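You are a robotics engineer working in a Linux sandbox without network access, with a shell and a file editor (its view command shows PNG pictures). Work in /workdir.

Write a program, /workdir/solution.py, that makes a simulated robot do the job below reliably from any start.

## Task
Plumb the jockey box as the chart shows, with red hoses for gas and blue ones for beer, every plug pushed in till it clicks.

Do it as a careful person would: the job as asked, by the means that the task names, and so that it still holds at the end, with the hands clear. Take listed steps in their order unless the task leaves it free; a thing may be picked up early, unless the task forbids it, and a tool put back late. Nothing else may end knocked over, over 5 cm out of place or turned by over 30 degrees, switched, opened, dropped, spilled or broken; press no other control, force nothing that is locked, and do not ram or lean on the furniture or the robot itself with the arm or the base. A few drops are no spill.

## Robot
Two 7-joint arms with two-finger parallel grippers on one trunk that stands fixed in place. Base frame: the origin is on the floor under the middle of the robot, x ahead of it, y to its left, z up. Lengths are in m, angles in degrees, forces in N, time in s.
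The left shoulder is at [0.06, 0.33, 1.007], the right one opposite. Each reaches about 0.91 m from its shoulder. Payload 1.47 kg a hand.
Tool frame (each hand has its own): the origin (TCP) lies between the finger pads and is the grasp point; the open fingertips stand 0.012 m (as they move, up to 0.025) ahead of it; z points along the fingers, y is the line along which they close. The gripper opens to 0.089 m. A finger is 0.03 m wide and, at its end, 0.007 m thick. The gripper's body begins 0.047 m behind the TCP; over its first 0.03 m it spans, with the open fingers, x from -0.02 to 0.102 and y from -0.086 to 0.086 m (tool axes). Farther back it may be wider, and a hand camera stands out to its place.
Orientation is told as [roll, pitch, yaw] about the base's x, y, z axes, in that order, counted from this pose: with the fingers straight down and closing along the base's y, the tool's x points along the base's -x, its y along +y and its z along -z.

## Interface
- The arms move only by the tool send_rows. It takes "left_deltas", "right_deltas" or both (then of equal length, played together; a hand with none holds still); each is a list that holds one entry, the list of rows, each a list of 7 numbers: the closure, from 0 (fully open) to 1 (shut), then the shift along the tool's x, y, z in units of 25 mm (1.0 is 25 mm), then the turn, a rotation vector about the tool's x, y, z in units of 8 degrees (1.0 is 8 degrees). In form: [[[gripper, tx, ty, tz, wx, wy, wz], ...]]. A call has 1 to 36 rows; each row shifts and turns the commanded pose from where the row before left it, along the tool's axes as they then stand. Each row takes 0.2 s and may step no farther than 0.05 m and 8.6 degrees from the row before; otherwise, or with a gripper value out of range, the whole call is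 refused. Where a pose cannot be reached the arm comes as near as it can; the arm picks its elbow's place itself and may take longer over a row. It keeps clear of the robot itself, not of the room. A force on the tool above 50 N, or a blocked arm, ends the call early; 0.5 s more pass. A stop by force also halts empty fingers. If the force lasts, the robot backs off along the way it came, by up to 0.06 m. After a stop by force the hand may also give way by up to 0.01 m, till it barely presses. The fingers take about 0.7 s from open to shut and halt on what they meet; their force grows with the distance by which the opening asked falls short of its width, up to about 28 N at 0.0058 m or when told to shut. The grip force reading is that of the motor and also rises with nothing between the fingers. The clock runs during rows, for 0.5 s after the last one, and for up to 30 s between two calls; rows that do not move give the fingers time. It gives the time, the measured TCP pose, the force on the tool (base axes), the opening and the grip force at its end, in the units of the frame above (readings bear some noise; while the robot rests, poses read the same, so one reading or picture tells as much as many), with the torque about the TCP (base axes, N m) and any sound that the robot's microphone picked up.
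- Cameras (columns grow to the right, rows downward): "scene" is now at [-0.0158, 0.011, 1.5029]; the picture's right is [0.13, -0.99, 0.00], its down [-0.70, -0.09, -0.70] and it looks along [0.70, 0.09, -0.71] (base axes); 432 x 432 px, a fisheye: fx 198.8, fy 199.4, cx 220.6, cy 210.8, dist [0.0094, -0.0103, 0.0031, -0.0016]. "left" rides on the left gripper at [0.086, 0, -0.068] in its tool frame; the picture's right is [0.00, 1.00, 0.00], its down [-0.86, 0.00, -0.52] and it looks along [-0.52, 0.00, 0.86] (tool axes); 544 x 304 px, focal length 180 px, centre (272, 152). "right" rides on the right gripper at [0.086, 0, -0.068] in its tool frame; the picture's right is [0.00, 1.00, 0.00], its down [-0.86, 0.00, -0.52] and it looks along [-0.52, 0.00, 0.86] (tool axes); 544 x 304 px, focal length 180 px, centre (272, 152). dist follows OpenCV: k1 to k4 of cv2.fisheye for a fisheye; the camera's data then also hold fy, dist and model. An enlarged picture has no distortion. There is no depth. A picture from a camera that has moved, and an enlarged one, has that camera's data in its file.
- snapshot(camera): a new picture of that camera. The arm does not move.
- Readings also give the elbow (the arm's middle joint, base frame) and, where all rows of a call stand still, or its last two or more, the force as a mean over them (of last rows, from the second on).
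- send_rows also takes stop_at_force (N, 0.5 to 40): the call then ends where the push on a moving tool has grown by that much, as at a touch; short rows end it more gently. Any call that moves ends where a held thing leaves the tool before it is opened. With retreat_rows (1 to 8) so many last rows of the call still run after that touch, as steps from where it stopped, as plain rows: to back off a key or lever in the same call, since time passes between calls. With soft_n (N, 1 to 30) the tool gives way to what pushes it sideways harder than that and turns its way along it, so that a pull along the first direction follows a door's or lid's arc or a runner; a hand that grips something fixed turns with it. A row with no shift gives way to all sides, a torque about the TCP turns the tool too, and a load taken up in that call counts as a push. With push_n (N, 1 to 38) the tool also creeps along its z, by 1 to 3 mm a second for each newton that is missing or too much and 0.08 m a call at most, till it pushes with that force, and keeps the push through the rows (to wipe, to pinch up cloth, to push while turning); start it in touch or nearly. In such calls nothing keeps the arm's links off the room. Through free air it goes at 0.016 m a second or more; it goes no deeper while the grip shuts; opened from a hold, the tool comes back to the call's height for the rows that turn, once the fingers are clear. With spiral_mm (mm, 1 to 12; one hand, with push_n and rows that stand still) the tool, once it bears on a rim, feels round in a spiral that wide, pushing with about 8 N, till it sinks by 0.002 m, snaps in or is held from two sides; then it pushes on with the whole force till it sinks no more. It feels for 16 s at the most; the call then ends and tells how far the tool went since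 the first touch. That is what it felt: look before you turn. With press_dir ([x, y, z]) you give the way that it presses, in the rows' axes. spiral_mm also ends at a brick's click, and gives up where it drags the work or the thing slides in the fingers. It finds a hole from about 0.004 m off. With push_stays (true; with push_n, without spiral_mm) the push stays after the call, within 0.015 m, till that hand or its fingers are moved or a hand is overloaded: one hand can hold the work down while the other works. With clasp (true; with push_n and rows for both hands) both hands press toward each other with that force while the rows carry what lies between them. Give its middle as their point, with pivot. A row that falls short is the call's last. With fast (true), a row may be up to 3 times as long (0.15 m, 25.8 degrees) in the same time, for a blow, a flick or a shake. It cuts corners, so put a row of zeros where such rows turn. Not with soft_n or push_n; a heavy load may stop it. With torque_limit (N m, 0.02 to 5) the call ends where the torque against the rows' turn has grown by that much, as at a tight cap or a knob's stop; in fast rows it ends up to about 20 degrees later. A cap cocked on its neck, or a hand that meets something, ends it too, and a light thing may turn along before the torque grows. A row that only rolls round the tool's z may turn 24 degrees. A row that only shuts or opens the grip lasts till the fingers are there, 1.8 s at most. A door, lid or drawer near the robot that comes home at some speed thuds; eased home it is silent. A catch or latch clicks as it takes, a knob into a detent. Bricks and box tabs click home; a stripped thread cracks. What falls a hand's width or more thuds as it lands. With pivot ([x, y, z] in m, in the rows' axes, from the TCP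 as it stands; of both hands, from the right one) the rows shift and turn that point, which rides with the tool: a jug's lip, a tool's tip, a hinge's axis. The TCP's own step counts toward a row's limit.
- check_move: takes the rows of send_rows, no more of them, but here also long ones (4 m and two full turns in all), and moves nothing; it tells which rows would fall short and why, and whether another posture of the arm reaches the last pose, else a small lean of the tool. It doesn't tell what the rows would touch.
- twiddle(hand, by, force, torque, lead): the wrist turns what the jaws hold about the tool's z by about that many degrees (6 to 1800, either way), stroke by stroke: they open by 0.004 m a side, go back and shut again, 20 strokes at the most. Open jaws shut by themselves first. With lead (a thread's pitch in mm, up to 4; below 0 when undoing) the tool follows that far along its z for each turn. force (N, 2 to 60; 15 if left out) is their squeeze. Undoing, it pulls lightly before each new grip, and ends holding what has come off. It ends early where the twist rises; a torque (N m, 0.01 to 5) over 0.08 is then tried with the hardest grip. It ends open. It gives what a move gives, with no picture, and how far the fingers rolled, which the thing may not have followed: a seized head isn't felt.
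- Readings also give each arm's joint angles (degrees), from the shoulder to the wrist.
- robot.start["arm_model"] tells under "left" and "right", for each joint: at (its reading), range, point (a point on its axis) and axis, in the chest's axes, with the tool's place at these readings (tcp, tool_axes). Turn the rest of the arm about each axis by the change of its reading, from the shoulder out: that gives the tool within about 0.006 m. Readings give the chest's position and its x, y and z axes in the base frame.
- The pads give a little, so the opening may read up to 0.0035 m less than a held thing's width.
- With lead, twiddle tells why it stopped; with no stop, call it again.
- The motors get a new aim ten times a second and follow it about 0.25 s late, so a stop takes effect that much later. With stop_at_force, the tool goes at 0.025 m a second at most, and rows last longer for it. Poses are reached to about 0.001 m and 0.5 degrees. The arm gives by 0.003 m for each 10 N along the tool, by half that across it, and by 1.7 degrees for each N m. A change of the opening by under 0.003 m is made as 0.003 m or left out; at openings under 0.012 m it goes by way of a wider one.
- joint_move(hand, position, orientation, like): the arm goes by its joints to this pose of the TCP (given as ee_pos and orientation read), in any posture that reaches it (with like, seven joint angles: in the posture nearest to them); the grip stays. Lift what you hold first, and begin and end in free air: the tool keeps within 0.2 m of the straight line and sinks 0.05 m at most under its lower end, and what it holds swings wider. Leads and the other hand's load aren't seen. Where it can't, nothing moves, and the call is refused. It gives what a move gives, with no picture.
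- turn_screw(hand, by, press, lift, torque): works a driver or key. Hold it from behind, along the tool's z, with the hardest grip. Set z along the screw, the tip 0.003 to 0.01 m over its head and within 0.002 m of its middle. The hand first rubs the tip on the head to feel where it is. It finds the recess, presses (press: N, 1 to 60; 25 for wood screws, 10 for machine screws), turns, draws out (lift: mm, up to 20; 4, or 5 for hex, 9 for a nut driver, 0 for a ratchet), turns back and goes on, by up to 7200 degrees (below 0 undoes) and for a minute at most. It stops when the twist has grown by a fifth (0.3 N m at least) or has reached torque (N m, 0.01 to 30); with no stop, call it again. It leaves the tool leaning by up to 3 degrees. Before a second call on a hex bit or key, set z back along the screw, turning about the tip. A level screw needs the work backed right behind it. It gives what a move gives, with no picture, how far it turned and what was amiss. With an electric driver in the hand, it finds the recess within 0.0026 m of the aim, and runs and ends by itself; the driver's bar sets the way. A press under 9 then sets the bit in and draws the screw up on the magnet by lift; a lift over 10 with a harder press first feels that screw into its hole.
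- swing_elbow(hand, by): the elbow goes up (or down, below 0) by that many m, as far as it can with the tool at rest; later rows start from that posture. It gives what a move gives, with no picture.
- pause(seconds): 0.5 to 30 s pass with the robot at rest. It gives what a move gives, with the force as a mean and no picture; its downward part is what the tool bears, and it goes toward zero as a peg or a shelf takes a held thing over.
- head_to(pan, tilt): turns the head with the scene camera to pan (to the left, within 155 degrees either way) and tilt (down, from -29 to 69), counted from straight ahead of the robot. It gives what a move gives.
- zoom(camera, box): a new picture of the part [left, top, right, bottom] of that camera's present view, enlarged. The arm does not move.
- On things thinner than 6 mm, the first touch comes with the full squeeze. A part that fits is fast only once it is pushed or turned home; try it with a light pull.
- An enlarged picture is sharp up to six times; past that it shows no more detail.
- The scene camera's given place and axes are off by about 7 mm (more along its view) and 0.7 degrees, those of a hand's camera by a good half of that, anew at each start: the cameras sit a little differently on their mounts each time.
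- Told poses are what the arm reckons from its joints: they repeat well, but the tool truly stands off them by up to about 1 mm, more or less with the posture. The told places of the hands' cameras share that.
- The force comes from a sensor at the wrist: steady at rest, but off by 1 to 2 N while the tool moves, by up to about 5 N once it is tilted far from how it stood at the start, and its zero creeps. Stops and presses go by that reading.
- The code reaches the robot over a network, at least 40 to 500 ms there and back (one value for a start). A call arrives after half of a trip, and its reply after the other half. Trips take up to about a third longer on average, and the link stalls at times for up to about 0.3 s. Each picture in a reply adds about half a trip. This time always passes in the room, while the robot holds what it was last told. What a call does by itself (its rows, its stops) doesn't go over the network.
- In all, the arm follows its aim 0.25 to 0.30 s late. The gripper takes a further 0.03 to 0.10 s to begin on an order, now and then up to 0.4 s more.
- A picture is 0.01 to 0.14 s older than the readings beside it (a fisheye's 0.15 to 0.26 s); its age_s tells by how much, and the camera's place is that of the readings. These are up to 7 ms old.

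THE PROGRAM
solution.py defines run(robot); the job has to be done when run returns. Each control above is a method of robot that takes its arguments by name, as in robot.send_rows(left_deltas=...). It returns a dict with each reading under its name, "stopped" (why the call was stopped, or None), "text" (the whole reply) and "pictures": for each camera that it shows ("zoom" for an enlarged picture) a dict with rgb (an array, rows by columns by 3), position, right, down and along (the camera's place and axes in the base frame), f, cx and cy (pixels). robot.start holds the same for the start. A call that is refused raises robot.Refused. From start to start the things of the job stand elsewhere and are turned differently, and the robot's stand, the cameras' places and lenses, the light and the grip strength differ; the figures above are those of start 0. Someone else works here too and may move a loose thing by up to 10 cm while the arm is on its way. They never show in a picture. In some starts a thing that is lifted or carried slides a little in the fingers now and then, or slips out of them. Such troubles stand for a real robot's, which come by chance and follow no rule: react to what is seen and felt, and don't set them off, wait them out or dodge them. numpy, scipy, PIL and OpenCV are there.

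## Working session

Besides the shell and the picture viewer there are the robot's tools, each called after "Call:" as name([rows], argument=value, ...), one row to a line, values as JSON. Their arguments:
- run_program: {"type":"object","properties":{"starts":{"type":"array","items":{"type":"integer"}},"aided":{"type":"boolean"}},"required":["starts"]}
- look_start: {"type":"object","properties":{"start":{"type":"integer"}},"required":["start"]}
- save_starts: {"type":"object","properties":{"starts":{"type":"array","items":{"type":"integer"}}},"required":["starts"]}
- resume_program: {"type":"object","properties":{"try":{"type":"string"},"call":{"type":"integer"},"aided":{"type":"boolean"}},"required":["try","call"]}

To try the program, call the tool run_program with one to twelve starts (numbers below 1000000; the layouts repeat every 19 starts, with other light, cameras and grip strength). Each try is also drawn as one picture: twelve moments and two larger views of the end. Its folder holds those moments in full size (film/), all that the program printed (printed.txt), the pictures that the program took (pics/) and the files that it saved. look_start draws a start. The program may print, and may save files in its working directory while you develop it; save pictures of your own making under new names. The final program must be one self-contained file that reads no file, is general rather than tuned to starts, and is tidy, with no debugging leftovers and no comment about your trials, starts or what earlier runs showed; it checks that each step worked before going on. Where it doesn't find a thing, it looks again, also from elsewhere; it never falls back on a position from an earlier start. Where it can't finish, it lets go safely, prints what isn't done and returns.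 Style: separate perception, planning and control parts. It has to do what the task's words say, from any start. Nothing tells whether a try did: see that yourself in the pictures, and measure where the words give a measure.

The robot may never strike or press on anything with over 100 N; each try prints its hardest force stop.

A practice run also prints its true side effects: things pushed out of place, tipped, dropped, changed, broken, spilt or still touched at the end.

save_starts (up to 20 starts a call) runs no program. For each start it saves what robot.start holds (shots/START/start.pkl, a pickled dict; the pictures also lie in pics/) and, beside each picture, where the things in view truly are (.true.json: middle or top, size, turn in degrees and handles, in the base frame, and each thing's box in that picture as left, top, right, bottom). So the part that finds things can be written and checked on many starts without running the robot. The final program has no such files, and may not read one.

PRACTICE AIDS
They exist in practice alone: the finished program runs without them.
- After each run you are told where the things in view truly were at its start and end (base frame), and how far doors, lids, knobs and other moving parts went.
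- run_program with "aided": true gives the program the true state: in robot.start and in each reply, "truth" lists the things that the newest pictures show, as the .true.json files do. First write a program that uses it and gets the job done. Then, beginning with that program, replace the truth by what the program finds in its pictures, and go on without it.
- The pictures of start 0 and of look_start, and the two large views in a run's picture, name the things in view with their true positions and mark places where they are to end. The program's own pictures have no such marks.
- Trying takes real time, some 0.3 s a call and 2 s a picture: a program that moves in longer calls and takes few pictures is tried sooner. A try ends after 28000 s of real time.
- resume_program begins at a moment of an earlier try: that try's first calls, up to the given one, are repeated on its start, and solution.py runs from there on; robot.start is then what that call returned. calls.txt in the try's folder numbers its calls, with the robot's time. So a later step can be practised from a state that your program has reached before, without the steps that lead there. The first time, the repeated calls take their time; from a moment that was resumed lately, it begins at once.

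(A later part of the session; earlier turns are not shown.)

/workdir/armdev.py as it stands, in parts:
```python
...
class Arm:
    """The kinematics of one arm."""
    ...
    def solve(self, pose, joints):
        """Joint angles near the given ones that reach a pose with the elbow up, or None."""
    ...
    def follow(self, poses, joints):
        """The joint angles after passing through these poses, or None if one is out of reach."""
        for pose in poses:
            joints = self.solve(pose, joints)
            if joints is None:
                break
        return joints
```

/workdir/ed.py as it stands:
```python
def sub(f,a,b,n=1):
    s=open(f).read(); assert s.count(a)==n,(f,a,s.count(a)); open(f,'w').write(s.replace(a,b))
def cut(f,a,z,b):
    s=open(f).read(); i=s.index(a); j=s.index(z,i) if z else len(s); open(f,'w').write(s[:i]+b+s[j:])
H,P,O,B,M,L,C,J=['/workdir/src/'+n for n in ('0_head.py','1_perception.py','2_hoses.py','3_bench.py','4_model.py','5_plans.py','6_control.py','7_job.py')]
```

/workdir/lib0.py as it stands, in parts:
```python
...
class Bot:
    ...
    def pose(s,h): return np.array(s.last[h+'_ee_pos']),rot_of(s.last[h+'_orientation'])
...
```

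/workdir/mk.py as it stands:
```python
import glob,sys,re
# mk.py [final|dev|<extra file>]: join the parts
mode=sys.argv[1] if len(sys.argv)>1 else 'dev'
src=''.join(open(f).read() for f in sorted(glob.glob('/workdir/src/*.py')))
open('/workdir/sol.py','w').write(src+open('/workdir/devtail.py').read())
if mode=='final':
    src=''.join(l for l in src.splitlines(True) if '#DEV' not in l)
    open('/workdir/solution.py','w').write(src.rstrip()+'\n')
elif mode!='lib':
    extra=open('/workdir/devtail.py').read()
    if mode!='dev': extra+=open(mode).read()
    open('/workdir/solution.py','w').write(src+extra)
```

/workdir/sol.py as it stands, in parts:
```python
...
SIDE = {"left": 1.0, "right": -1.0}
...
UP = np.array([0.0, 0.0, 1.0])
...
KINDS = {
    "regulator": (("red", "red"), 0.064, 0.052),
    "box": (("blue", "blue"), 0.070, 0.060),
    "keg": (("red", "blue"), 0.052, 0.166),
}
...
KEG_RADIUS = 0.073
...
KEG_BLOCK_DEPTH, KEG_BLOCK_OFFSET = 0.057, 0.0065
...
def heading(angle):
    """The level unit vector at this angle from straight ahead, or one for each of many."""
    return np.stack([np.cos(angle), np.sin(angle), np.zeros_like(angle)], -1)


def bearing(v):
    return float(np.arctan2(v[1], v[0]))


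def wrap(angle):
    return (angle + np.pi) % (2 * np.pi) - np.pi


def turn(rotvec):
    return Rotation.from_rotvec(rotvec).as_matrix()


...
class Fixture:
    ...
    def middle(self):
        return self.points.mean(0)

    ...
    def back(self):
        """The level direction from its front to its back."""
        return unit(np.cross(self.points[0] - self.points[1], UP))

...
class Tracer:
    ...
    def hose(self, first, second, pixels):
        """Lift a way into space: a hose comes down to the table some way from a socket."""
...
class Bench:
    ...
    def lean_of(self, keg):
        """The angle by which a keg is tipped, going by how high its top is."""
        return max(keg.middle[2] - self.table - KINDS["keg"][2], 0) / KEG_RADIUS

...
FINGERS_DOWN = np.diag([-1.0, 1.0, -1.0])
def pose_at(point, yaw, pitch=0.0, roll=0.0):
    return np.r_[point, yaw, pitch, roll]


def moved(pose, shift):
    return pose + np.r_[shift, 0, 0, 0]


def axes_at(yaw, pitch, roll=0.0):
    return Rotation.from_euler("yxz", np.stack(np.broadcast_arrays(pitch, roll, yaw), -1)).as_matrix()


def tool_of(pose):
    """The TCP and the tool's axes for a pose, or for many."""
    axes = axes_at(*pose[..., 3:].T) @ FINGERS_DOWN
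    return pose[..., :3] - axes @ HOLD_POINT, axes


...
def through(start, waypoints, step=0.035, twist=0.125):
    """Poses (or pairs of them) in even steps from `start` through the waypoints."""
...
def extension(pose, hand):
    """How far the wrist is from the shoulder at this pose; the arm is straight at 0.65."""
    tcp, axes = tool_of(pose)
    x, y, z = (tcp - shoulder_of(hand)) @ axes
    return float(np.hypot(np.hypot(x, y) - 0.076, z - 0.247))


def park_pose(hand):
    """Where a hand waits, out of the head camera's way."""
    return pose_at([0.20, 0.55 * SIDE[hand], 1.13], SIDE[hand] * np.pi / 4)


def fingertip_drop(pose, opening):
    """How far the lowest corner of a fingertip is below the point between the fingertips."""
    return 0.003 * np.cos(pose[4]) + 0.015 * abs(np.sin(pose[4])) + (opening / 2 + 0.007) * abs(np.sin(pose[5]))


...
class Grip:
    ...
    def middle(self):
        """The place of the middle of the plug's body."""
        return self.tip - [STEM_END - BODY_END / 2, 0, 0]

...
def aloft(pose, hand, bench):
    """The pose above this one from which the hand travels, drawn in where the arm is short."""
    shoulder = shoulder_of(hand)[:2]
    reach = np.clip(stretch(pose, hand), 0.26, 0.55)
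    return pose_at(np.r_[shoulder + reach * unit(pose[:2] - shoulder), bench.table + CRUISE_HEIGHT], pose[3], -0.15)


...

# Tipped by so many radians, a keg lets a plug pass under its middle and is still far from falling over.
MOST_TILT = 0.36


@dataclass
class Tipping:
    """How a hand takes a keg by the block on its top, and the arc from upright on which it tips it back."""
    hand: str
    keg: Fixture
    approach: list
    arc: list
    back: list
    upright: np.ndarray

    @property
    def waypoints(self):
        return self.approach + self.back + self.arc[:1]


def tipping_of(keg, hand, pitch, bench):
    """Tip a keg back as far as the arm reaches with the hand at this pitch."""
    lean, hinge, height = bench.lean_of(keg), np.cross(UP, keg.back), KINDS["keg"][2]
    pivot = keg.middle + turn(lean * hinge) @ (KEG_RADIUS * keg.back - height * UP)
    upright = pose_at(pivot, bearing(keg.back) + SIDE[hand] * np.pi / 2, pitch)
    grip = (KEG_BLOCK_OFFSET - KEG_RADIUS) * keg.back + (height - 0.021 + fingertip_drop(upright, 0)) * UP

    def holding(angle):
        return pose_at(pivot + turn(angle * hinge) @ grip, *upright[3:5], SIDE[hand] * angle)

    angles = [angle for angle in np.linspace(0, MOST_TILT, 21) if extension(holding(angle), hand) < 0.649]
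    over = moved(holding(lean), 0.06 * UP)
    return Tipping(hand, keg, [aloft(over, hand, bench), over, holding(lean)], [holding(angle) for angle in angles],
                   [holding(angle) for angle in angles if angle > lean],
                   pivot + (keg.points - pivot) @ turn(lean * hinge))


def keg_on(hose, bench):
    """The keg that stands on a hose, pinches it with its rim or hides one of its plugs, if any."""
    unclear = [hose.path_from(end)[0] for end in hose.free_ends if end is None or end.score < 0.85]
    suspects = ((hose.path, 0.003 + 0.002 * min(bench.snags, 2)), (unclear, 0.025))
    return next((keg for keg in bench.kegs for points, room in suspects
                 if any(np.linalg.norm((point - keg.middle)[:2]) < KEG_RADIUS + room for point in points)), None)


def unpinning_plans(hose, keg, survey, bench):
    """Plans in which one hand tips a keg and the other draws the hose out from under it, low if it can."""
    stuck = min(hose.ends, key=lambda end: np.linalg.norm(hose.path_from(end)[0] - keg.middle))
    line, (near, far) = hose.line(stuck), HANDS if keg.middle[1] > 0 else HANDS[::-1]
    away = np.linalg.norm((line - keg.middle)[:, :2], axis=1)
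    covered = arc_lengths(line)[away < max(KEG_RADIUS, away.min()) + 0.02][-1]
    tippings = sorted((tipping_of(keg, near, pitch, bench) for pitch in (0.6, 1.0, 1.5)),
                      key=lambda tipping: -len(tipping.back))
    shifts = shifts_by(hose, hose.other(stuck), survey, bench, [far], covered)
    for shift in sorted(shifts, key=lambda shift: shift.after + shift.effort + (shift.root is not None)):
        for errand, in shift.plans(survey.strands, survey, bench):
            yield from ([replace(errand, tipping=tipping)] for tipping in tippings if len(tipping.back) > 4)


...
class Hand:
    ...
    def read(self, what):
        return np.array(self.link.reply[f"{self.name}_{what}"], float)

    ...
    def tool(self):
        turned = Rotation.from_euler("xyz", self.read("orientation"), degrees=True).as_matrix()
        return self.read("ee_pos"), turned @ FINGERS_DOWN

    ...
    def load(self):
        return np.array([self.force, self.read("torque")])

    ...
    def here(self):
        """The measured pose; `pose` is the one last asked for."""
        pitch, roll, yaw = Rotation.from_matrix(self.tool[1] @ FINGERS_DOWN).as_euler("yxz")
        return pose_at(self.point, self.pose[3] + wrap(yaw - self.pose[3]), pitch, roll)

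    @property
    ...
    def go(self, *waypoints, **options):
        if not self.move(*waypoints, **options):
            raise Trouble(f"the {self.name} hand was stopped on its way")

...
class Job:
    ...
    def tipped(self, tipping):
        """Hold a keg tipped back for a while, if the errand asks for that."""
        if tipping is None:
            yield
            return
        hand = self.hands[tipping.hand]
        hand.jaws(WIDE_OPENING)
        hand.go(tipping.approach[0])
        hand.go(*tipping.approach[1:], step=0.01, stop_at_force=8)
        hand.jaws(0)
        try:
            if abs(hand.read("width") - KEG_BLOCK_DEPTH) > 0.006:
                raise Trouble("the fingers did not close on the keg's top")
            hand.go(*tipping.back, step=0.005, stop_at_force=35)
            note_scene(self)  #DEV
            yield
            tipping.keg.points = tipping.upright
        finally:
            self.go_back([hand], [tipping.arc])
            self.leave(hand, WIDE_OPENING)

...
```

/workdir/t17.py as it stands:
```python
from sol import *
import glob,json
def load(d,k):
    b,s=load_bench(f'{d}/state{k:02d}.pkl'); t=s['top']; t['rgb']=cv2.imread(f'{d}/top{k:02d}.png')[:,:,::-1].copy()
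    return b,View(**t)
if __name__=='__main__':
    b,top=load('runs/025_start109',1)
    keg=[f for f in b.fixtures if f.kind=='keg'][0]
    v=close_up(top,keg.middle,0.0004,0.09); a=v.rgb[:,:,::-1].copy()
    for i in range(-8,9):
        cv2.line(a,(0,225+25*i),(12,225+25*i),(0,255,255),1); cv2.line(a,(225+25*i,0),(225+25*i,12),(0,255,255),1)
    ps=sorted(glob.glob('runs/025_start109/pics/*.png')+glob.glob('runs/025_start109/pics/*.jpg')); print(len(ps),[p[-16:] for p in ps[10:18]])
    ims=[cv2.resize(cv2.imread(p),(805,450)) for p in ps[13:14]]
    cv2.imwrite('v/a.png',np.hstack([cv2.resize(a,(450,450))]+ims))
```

```bash
cd /workdir && cat > p1.py <<'EOF'
from ed import *
cut(L,'# Tipped by so many radians','def keg_on(hose, bench):','''# Tipped by so many radians, a keg lets a plug pass under its middle and is still far from falling over.
MOST_TILT = 0.35
# It is tipped back and a little inward, about a line like that along which the other hand draws the hose.
TILT_SKEW = 0.23


@dataclass
class Tipping:
    """How a hand takes a keg by the block on its top, and the arc from upright on which it tips it back."""
    hand: str
    keg: Fixture
    approach: list
    arc: list
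    back: list
    upright: np.ndarray

    @property
    def waypoints(self):
        """Those that have to be in reach; from there on the hand goes as far as it can."""
        return self.approach + self.back[:4] + self.arc[:1]


def tipping_of(keg, hand, pitch, bench):
    lean, height = bench.lean_of(keg), KINDS["keg"][2]
    fall = heading(bearing(keg.back) - SIDE[hand] * TILT_SKEW)
    hinge, start = np.cross(UP, fall), pose_at(keg.middle, bearing(keg.back) + SIDE[hand] * np.pi / 2, pitch)
    pivot = keg.middle + turn(lean * hinge) @ (KEG_RADIUS * fall - height * UP)
    grip = KEG_BLOCK_OFFSET * keg.back - KEG_RADIUS * fall + (height - 0.021 + fingertip_drop(start, 0)) * UP

    def holding(angle):
        return pose_like(pivot + turn(angle * hinge) @ grip, turn(angle * hinge) @ axes_at(*start[3:]), start)

    angles, over = np.linspace(0, MOST_TILT, 21), moved(holding(lean), 0.06 * UP)
    return Tipping(hand, keg, [aloft(over, hand, bench), over, holding(lean)], [holding(angle) for angle in angles],
                   [holding(angle) for angle in angles if angle > lean],
                   pivot + (keg.points - pivot) @ turn(lean * hinge))


''')
sub(M,'''def tool_of(pose):''','''def pose_like(point, axes, like):
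    """The pose with these axes whose yaw is nearest to that of another."""
    pitch, roll, yaw = Rotation.from_matrix(axes).as_euler("yxz")
    return pose_at(point, like[3] + wrap(yaw - like[3]), pitch, roll)


def tool_of(pose):''')
sub(C,'''        pitch, roll, yaw = Rotation.from_matrix(self.tool[1] @ FINGERS_DOWN).as_euler("yxz")
        return pose_at(self.point, self.pose[3] + wrap(yaw - self.pose[3]), pitch, roll)
''','''        return pose_like(self.point, self.tool[1] @ FINGERS_DOWN, self.pose)

    @property
    def is_stretched(self):
        """Whether the elbow is so nearly straight that it could soon snap through."""
        return self.read("joint angles")[3] < 31
''')
sub(L,'''    tippings = sorted((tipping_of(keg, near, pitch, bench) for pitch in (0.6, 1.0, 1.5)),
                      key=lambda tipping: -len(tipping.back))
''','''    tippings = [tipping_of(keg, near, pitch, bench) for pitch in (1.3, 0.6)]
''')
sub(L,''' for tipping in tippings if len(tipping.back) > 4)''',''' for tipping in tippings)''')
sub(J,'''            hand.go(*tipping.back, step=0.005, stop_at_force=35)
''','''            for pose in itertools.takewhile(lambda _: not hand.is_stretched, tipping.back):
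                hand.go(pose, stop_at_force=25)
''')
EOF
python p1.py && python mk.py lib && cat > t45.py <<'EOF'
from t17 import *
import sol,pickle
from armdev import Arm
st=pickle.load(open(sorted(glob.glob('shots/*/start.pkl'))[0],'rb'))
for d,hand in (('043_start297','left'),('043_start291','right'),('043_start286','left'),('043_start299','right')):
    b,top=load('runs/'+d,1); arm=Arm(st,hand)
    keg=max(b.kegs,key=lambda k:SIDE[hand]*k.middle[1])
    for skew in (0,0.23):
      sol.TILT_SKEW=skew; out=[]
      for p in (1.5,1.3,1.0,0.6):
        t=tipping_of(keg,hand,p,b)
        q=arm.follow(through(park_pose(hand),t.approach),np.radians([28,-63,-33,116,-34,118,-142])); k=0
        for k,a in enumerate(t.arc):
            q2=arm.solve(a,q)
            if q2 is None or np.degrees(q2[3])<30: break
            q=q2
        out.append((p,k,round(extension(t.arc[k],hand),3),np.degrees(q).round().astype(int).tolist()))
      print(d,skew,*out,sep='\n   ')
EOF
python t45.py
```

```text
043_start297
   0
   (1.5, 17, 0.648, [-30, 79, 3, 32, 74, 112, -98])
   (1.3, 15, 0.649, [-28, 74, 1, 32, 66, 110, -100])
   (1.0, 14, 0.652, [-24, 69, -1, 31, 53, 108, -99])
   (0.6, 13, 0.651, [-16, 60, -5, 36, 35, 102, -99])
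043_start297
   0.23
   (1.5, 18, 0.646, [-28, 76, 1, 35, 72, 110, -98])
   (1.3, 16, 0.647, [-26, 72, 0, 35, 64, 109, -100])
   (1.0, 15, 0.652, [-23, 69, -2, 30, 51, 107, -98])
   (0.6, 14, 0.653, [-15, 62, -5, 32, 33, 104, -97])
043_start291
   0
   (1.5, 17, 0.648, [-25, 79, 3, 32, 74, 111, -98])
   (1.3, 15, 0.649, [-23, 75, 2, 32, 65, 109, -99])
   (1.0, 13, 0.647, [-19, 66, -1, 37, 52, 105, -102])
   (0.6, 13, 0.653, [-12, 62, -3, 33, 34, 103, -98])
043_start291
   0.23
   (1.5, 18, 0.646, [-23, 76, 2, 35, 72, 109, -98])
   (1.3, 16, 0.647, [-21, 72, 0, 35, 64, 108, -99])
   (1.0, 14, 0.647, [-17, 65, -2, 37, 51, 104, -100])
   (0.6, 13, 0.648, [-9, 58, -5, 39, 33, 100, -98])
043_start286
   0
   (1.5, 20, 0.591, [-35, 58, -3, 67, 69, 115, -112])
   (1.3, 20, 0.601, [-32, 56, -4, 63, 61, 113, -110])
   (1.0, 20, 0.611, [-28, 52, -6, 59, 49, 109, -107])
   (0.6, 20, 0.618, [-19, 48, -8, 57, 33, 104, -104])
043_start286
   0.23
   (1.5, 20, 0.584, [-33, 55, -4, 70, 66, 112, -113])
   (1.3, 20, 0.593, [-30, 52, -5, 67, 59, 109, -111])
   (1.0, 20, 0.603, [-25, 48, -7, 64, 47, 105, -107])
   (0.6, 20, 0.61, [-15, 44, -9, 62, 30, 101, -103])
043_start299
   0
   (1.5, 20, 0.546, [-20, 49, -2, 83, 74, 103, -115])
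   (1.3, 20, 0.558, [-17, 47, -3, 80, 66, 100, -111])
   (1.0, 20, 0.576, [-13, 44, -4, 74, 53, 97, -105])
   (0.6, 20, 0.599, [-6, 43, -4, 67, 34, 95, -96])
043_start299
   0.23
   (1.5, 20, 0.542, [-18, 46, -2, 85, 72, 100, -115])
   (1.3, 20, 0.554, [-15, 44, -3, 81, 64, 97, -110])
   (1.0, 20, 0.573, [-10, 41, -4, 76, 50, 94, -103])
   (0.6, 20, 0.597, [-3, 41, -5, 68, 31, 93, -94])
```

```bash
cd /workdir && python mk.py dev && python -c "
for s in (392,411,430,367,305,324,337,356): print(s,s%19)"
```

```text
392 12
411 12
430 12
367 6
305 1
324 1
337 14
356 14
```

Call:
run_program(starts=[392,411,430,367,305,324,337,356])

```text
start 392: the program ran to its end; ended at 1639 s after 619 calls; force stops 0; side effects: none; picture: runs/045_start392/film.png
truly, at the start (base frame, m): blue hose middle [0.417, 0.048, 0.746]; blue hose plug middle [0.437, 0.394, 0.748], turned -124.0 degrees; blue hose plug middle [0.392, -0.298, 0.748], turned -172.0 degrees; red hose middle [0.423, 0.016, 0.744]; red hose plug middle [0.38, 0.357, 0.748], turned -163.0 degrees; red hose plug middle [0.464, -0.325, 0.748], turned -167.0 degrees; blue hose middle [0.502, 0.105, 0.744]; blue hose plug middle [0.503, 0.451, 0.748], turned 178.0 degrees; blue hose plug middle [0.5, -0.24, 0.748], turned 175.0 degrees; red hose middle [0.617, 0.197, 0.744]; red hose plug middle [0.658, 0.534, 0.748], turned 93.0 degrees; red hose plug middle [0.589, -0.144, 0.748], turned 173.0 degrees
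truly, at the end (base frame, m): blue hose middle [0.537, -0.185, 0.862]; blue hose plug middle [0.651, -0.069, 0.8], turned -45.0 degrees; blue hose plug middle [0.662, -0.299, 0.917], turned -114.0 degrees; red hose middle [0.518, 0.353, 0.86]; red hose plug middle [0.661, 0.408, 0.917], turned -60.0 degrees; red hose plug middle [0.637, 0.232, 0.792], turned -95.0 degrees; blue hose middle [0.582, 0.197, 0.837]; blue hose plug middle [0.666, 0.356, 0.917], turned -60.0 degrees; blue hose plug middle [0.654, 0.001, 0.8], turned -146.0 degrees; red hose middle [0.603, -0.042, 0.835]; red hose plug middle [0.634, 0.168, 0.792], turned -46.0 degrees; red hose plug middle [0.663, -0.247, 0.917], turned -120.0 degrees
All four hoses are plugged in, each plug with a click.

start 411: the program ran to its end; ended at 1436 s after 561 calls; force stops 0; side effects: none; picture: runs/045_start411/film.png
truly, at the start (base frame, m): blue hose middle [0.417, 0.048, 0.746]; blue hose plug middle [0.437, 0.394, 0.748], turned -124.0 degrees; blue hose plug middle [0.392, -0.298, 0.748], turned -172.0 degrees; red hose middle [0.423, 0.016, 0.744]; red hose plug middle [0.38, 0.357, 0.748], turned -163.0 degrees; red hose plug middle [0.464, -0.325, 0.748], turned -167.0 degrees; blue hose middle [0.502, 0.105, 0.744]; blue hose plug middle [0.503, 0.451, 0.748], turned 178.0 degrees; blue hose plug middle [0.5, -0.24, 0.748], turned 175.0 degrees; red hose middle [0.617, 0.197, 0.744]; red hose plug middle [0.658, 0.534, 0.748], turned 93.0 degrees; red hose plug middle [0.589, -0.144, 0.748], turned 173.0 degrees
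truly, at the end (base frame, m): blue hose middle [0.538, -0.185, 0.863]; blue hose plug middle [0.651, -0.069, 0.8], turned -83.0 degrees; blue hose plug middle [0.662, -0.299, 0.917], turned -120.0 degrees; red hose middle [0.513, 0.351, 0.859]; red hose plug middle [0.654, 0.41, 0.917], turned -60.0 degrees; red hose plug middle [0.637, 0.232, 0.792], turned -95.0 degrees; blue hose middle [0.58, 0.198, 0.837]; blue hose plug middle [0.657, 0.358, 0.917], turned -60.0 degrees; blue hose plug middle [0.654, 0.001, 0.8], turned -143.0 degrees; red hose middle [0.606, -0.046, 0.842]; red hose plug middle [0.634, 0.168, 0.792], turned -19.0 degrees; red hose plug middle [0.663, -0.247, 0.917], turned -120.0 degrees
All four hoses are plugged in, each plug with a click.

start 430: the program ran to its end; ended at 1595 s after 606 calls; force stops 0; side effects: none; picture: runs/045_start430/film.png
truly, at the start (base frame, m): blue hose middle [0.417, 0.048, 0.746]; blue hose plug middle [0.437, 0.394, 0.748], turned -124.0 degrees; blue hose plug middle [0.392, -0.298, 0.748], turned -172.0 degrees; red hose middle [0.423, 0.016, 0.744]; red hose plug middle [0.38, 0.357, 0.748], turned -163.0 degrees; red hose plug middle [0.464, -0.325, 0.748], turned -167.0 degrees; blue hose middle [0.502, 0.105, 0.744]; blue hose plug middle [0.503, 0.451, 0.748], turned 178.0 degrees; blue hose plug middle [0.5, -0.24, 0.748], turned 175.0 degrees; red hose middle [0.617, 0.197, 0.744]; red hose plug middle [0.658, 0.534, 0.748], turned 93.0 degrees; red hose plug middle [0.589, -0.144, 0.748], turned 173.0 degrees
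truly, at the end (base frame, m): blue hose middle [0.537, -0.183, 0.863]; blue hose plug middle [0.651, -0.069, 0.8], turned 88.0 degrees; blue hose plug middle [0.662, -0.299, 0.917], turned -120.0 degrees; red hose middle [0.517, 0.353, 0.859]; red hose plug middle [0.658, 0.408, 0.917], turned -60.0 degrees; red hose plug middle [0.637, 0.232, 0.792], turned -95.0 degrees; blue hose middle [0.584, 0.194, 0.836]; blue hose plug middle [0.663, 0.356, 0.917], turned -60.0 degrees; blue hose plug middle [0.654, 0.001, 0.8], turned -146.0 degrees; red hose middle [0.601, -0.042, 0.836]; red hose plug middle [0.634, 0.168, 0.792], turned 29.0 degrees; red hose plug middle [0.663, -0.247, 0.917], turned -120.0 degrees
All four hoses are plugged in, each plug with a click.

start 367: the program ran to its end; ended at 1940 s after 704 calls; force stops 0; side effects: none; picture: runs/045_start367/film.png
truly, at the start (base frame, m): blue hose middle [0.57, -0.147, 0.744]; blue hose plug middle [0.561, 0.199, 0.748], turned -171.0 degrees; blue hose plug middle [0.582, -0.493, 0.748], turned 8.0 degrees; red hose middle [0.434, 0.03, 0.744]; red hose plug middle [0.397, 0.373, 0.748], turned 166.0 degrees; red hose plug middle [0.449, -0.313, 0.748], turned 137.0 degrees; blue hose middle [0.488, -0.118, 0.746]; blue hose plug middle [0.509, 0.227, 0.749], turned -95.0 degrees; blue hose plug middle [0.468, -0.463, 0.748], turned 44.0 degrees; red hose middle [0.517, 0.05, 0.744]; red hose plug middle [0.47, 0.392, 0.748], turned -160.0 degrees; red hose plug middle [0.562, -0.293, 0.748], turned -164.0 degrees; twin gas regulator middle [0.682, 0.158, 0.873], turned -89.0 degrees
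truly, at the end (base frame, m): blue hose middle [0.558, 0.147, 0.838]; blue hose plug middle [0.66, 0.302, 0.917], turned -59.0 degrees; blue hose plug middle [0.614, -0.058, 0.8], turned -166.0 degrees; red hose middle [0.506, 0.313, 0.852]; red hose plug middle [0.661, 0.355, 0.917], turned -60.0 degrees; red hose plug middle [0.591, 0.188, 0.792], turned -103.0 degrees; blue hose middle [0.524, -0.253, 0.862]; blue hose plug middle [0.615, -0.128, 0.8], turned 84.0 degrees; blue hose plug middle [0.665, -0.349, 0.917], turned -120.0 degrees; red hose middle [0.574, -0.096, 0.834]; red hose plug middle [0.593, 0.124, 0.792], turned -48.0 degrees; red hose plug middle [0.666, -0.298, 0.917], turned -120.0 degrees
the right hand was stopped on its way; trying again
All four hoses are plugged in, each plug with a click.

start 305: the program ran to its end; ended at 1354 s after 556 calls; force stops 0; side effects: none; picture: runs/045_start305/film.png
truly, at the start (base frame, m): blue hose middle [0.447, -0.043, 0.744]; blue hose plug middle [0.499, 0.298, 0.748], turned -174.0 degrees; blue hose plug middle [0.393, -0.384, 0.748], turned -172.0 degrees; red hose middle [0.457, 0.243, 0.744]; red hose plug middle [0.532, 0.582, 0.748], turned 152.0 degrees; red hose plug middle [0.392, -0.098, 0.748], turned 167.0 degrees; blue hose middle [0.365, 0.047, 0.744]; blue hose plug middle [0.419, 0.388, 0.748], turned 169.0 degrees; blue hose plug middle [0.308, -0.294, 0.748], turned 167.0 degrees; red hose middle [0.473, 0.157, 0.746]; red hose plug middle [0.447, 0.497, 0.748], turned -35.0 degrees; red hose plug middle [0.471, -0.182, 0.748], turned 174.0 degrees; jockey box middle [0.731, 0.013, 0.874], turned -88.0 degrees; small cider keg middle [0.576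, -0.23, 0.823], turned -88.0 degrees
truly, at the end (base frame, m): blue hose middle [0.444, -0.152, 0.862]; blue hose plug middle [0.549, -0.028, 0.8], turned -54.0 degrees; blue hose plug middle [0.577, -0.255, 0.917], turned -121.0 degrees; red hose middle [0.511, 0.006, 0.832]; red hose plug middle [0.538, 0.224, 0.792], turned 25.0 degrees; red hose plug middle [0.575, -0.203, 0.917], turned -120.0 degrees; blue hose middle [0.495, 0.237, 0.834]; blue hose plug middle [0.575, 0.398, 0.917], turned -60.0 degrees; blue hose plug middle [0.547, 0.042, 0.8], turned -155.0 degrees; red hose middle [0.427, 0.407, 0.856]; red hose plug middle [0.569, 0.449, 0.917], turned -60.0 degrees; red hose plug middle [0.542, 0.288, 0.792], turned -94.0 degrees
All four hoses are plugged in, each plug with a click.

start 324: the program ran to its end; ended at 1499 s after 650 calls; force stops 0; side effects: none; picture: runs/045_start324/film.png
truly, at the start (base frame, m): blue hose middle [0.447, -0.043, 0.744]; blue hose plug middle [0.499, 0.298, 0.748], turned -174.0 degrees; blue hose plug middle [0.393, -0.384, 0.748], turned -172.0 degrees; red hose middle [0.457, 0.243, 0.744]; red hose plug middle [0.532, 0.582, 0.748], turned 152.0 degrees; red hose plug middle [0.392, -0.098, 0.748], turned 167.0 degrees; blue hose middle [0.364, 0.047, 0.744]; blue hose plug middle [0.419, 0.388, 0.748], turned 169.0 degrees; blue hose plug middle [0.308, -0.294, 0.748], turned 167.0 degrees; red hose middle [0.473, 0.157, 0.746]; red hose plug middle [0.446, 0.497, 0.748], turned -35.0 degrees; red hose plug middle [0.471, -0.182, 0.748], turned 174.0 degrees; small stout keg middle [0.555, 0.425, 0.826], turned -84.0 degrees; twin gas regulator middle [0.63, 0.25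, 0.873], turned -94.0 degrees; small cider keg middle [0.576, -0.23, 0.823], turned -88.0 degrees
truly, at the end (base frame, m): blue hose middle [0.444, -0.153, 0.862]; blue hose plug middle [0.549, -0.028, 0.8], turned 42.0 degrees; blue hose plug middle [0.577, -0.255, 0.917], turned -120.0 degrees; red hose middle [0.511, 0.006, 0.832]; red hose plug middle [0.538, 0.224, 0.792], turned 47.0 degrees; red hose plug middle [0.575, -0.203, 0.917], turned -120.0 degrees; blue hose middle [0.496, 0.239, 0.834]; blue hose plug middle [0.582, 0.402, 0.917], turned -60.0 degrees; blue hose plug middle [0.547, 0.042, 0.8], turned -146.0 degrees; red hose middle [0.433, 0.412, 0.856]; red hose plug middle [0.578, 0.454, 0.917], turned -60.0 degrees; red hose plug middle [0.542, 0.288, 0.792], turned -94.0 degrees
the left hand was stopped on its way; trying again
All four hoses are plugged in, each plug with a click.

start 337: the program ran to its end; ended at 1498 s after 606 calls; force stops 0; side effects: none; picture: runs/045_start337/film.png
truly, at the start (base frame, m): blue hose middle [0.334, -0.092, 0.744]; blue hose plug middle [0.314, 0.254, 0.748], turned -179.0 degrees; blue hose plug middle [0.35, -0.437, 0.748], turned 179.0 degrees; red hose middle [0.371, 0.06, 0.744]; red hose plug middle [0.369, 0.405, 0.748], turned 178.0 degrees; red hose plug middle [0.373, -0.286, 0.748], turned 178.0 degrees; blue hose middle [0.531, -0.108, 0.744]; blue hose plug middle [0.494, 0.235, 0.748], turned 177.0 degrees; blue hose plug middle [0.566, -0.452, 0.748], turned 9.0 degrees; red hose middle [0.469, 0.061, 0.744]; red hose plug middle [0.485, 0.406, 0.748], turned 175.0 degrees; red hose plug middle [0.454, -0.284, 0.748], turned 175.0 degrees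; twin gas regulator middle [0.614, 0.211, 0.873], turned -89.0 degrees; small stout keg middle [0.591, 0.382, 0.823], turned -85.0 degrees; small cider keg middle [0.577, -0.265, 0.829], turned -92.0 degrees
truly, at the end (base frame, m): blue hose middle [0.482, 0.195, 0.834]; blue hose plug middle [0.593, 0.355, 0.917], turned -60.0 degrees; blue hose plug middle [0.527, -0.005, 0.8], turned 145.0 degrees; red hose middle [0.435, 0.365, 0.853]; red hose plug middle [0.589, 0.407, 0.917], turned -60.0 degrees; red hose plug middle [0.523, 0.242, 0.792], turned -105.0 degrees; blue hose middle [0.45, -0.205, 0.861]; blue hose plug middle [0.531, -0.075, 0.8], turned -33.0 degrees; blue hose plug middle [0.599, -0.292, 0.917], turned -120.0 degrees; red hose middle [0.497, -0.034, 0.853]; red hose plug middle [0.524, 0.177, 0.792], turned -15.0 degrees; red hose plug middle [0.6, -0.24, 0.917], turned -120.0 degrees
All four hoses are plugged in, each plug with a click.

start 356: the program ran to its end; ended at 1590 s after 688 calls; force stops 0; side effects: none; picture: runs/045_start356/film.png
truly, at the start (base frame, m): blue hose middle [0.334, -0.092, 0.744]; blue hose plug middle [0.314, 0.254, 0.748], turned -179.0 degrees; blue hose plug middle [0.35, -0.437, 0.748], turned 179.0 degrees; red hose middle [0.371, 0.06, 0.744]; red hose plug middle [0.369, 0.405, 0.748], turned 178.0 degrees; red hose plug middle [0.373, -0.286, 0.748], turned 178.0 degrees; blue hose middle [0.531, -0.109, 0.744]; blue hose plug middle [0.494, 0.235, 0.748], turned 177.0 degrees; blue hose plug middle [0.565, -0.452, 0.748], turned 9.0 degrees; red hose middle [0.469, 0.061, 0.744]; red hose plug middle [0.485, 0.406, 0.748], turned 175.0 degrees; red hose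 plug middle [0.454, -0.284, 0.748], turned 175.0 degrees
truly, at the end (base frame, m): blue hose middle [0.467, 0.185, 0.851]; blue hose plug middle [0.593, 0.355, 0.917], turned -20.0 degrees; blue hose plug middle [0.527, -0.005, 0.8], turned -138.0 degrees; red hose middle [0.442, 0.38, 0.816]; red hose plug middle [0.589, 0.407, 0.917], turned -60.0 degrees; red hose plug middle [0.523, 0.241, 0.792], turned -139.0 degrees; blue hose middle [0.458, -0.209, 0.86]; blue hose plug middle [0.53, -0.075, 0.8], turned -27.0 degrees; blue hose plug middle [0.609, -0.299, 0.917], turned -120.0 degrees; red hose middle [0.497, -0.038, 0.857]; red hose plug middle [0.524, 0.177, 0.792], turned 87.0 degrees; red hose plug middle [0.612, -0.247, 0.917], turned -120.0 degrees
the right hand was stopped on its way; trying again
All four hoses are plugged in, each plug with a click.
```

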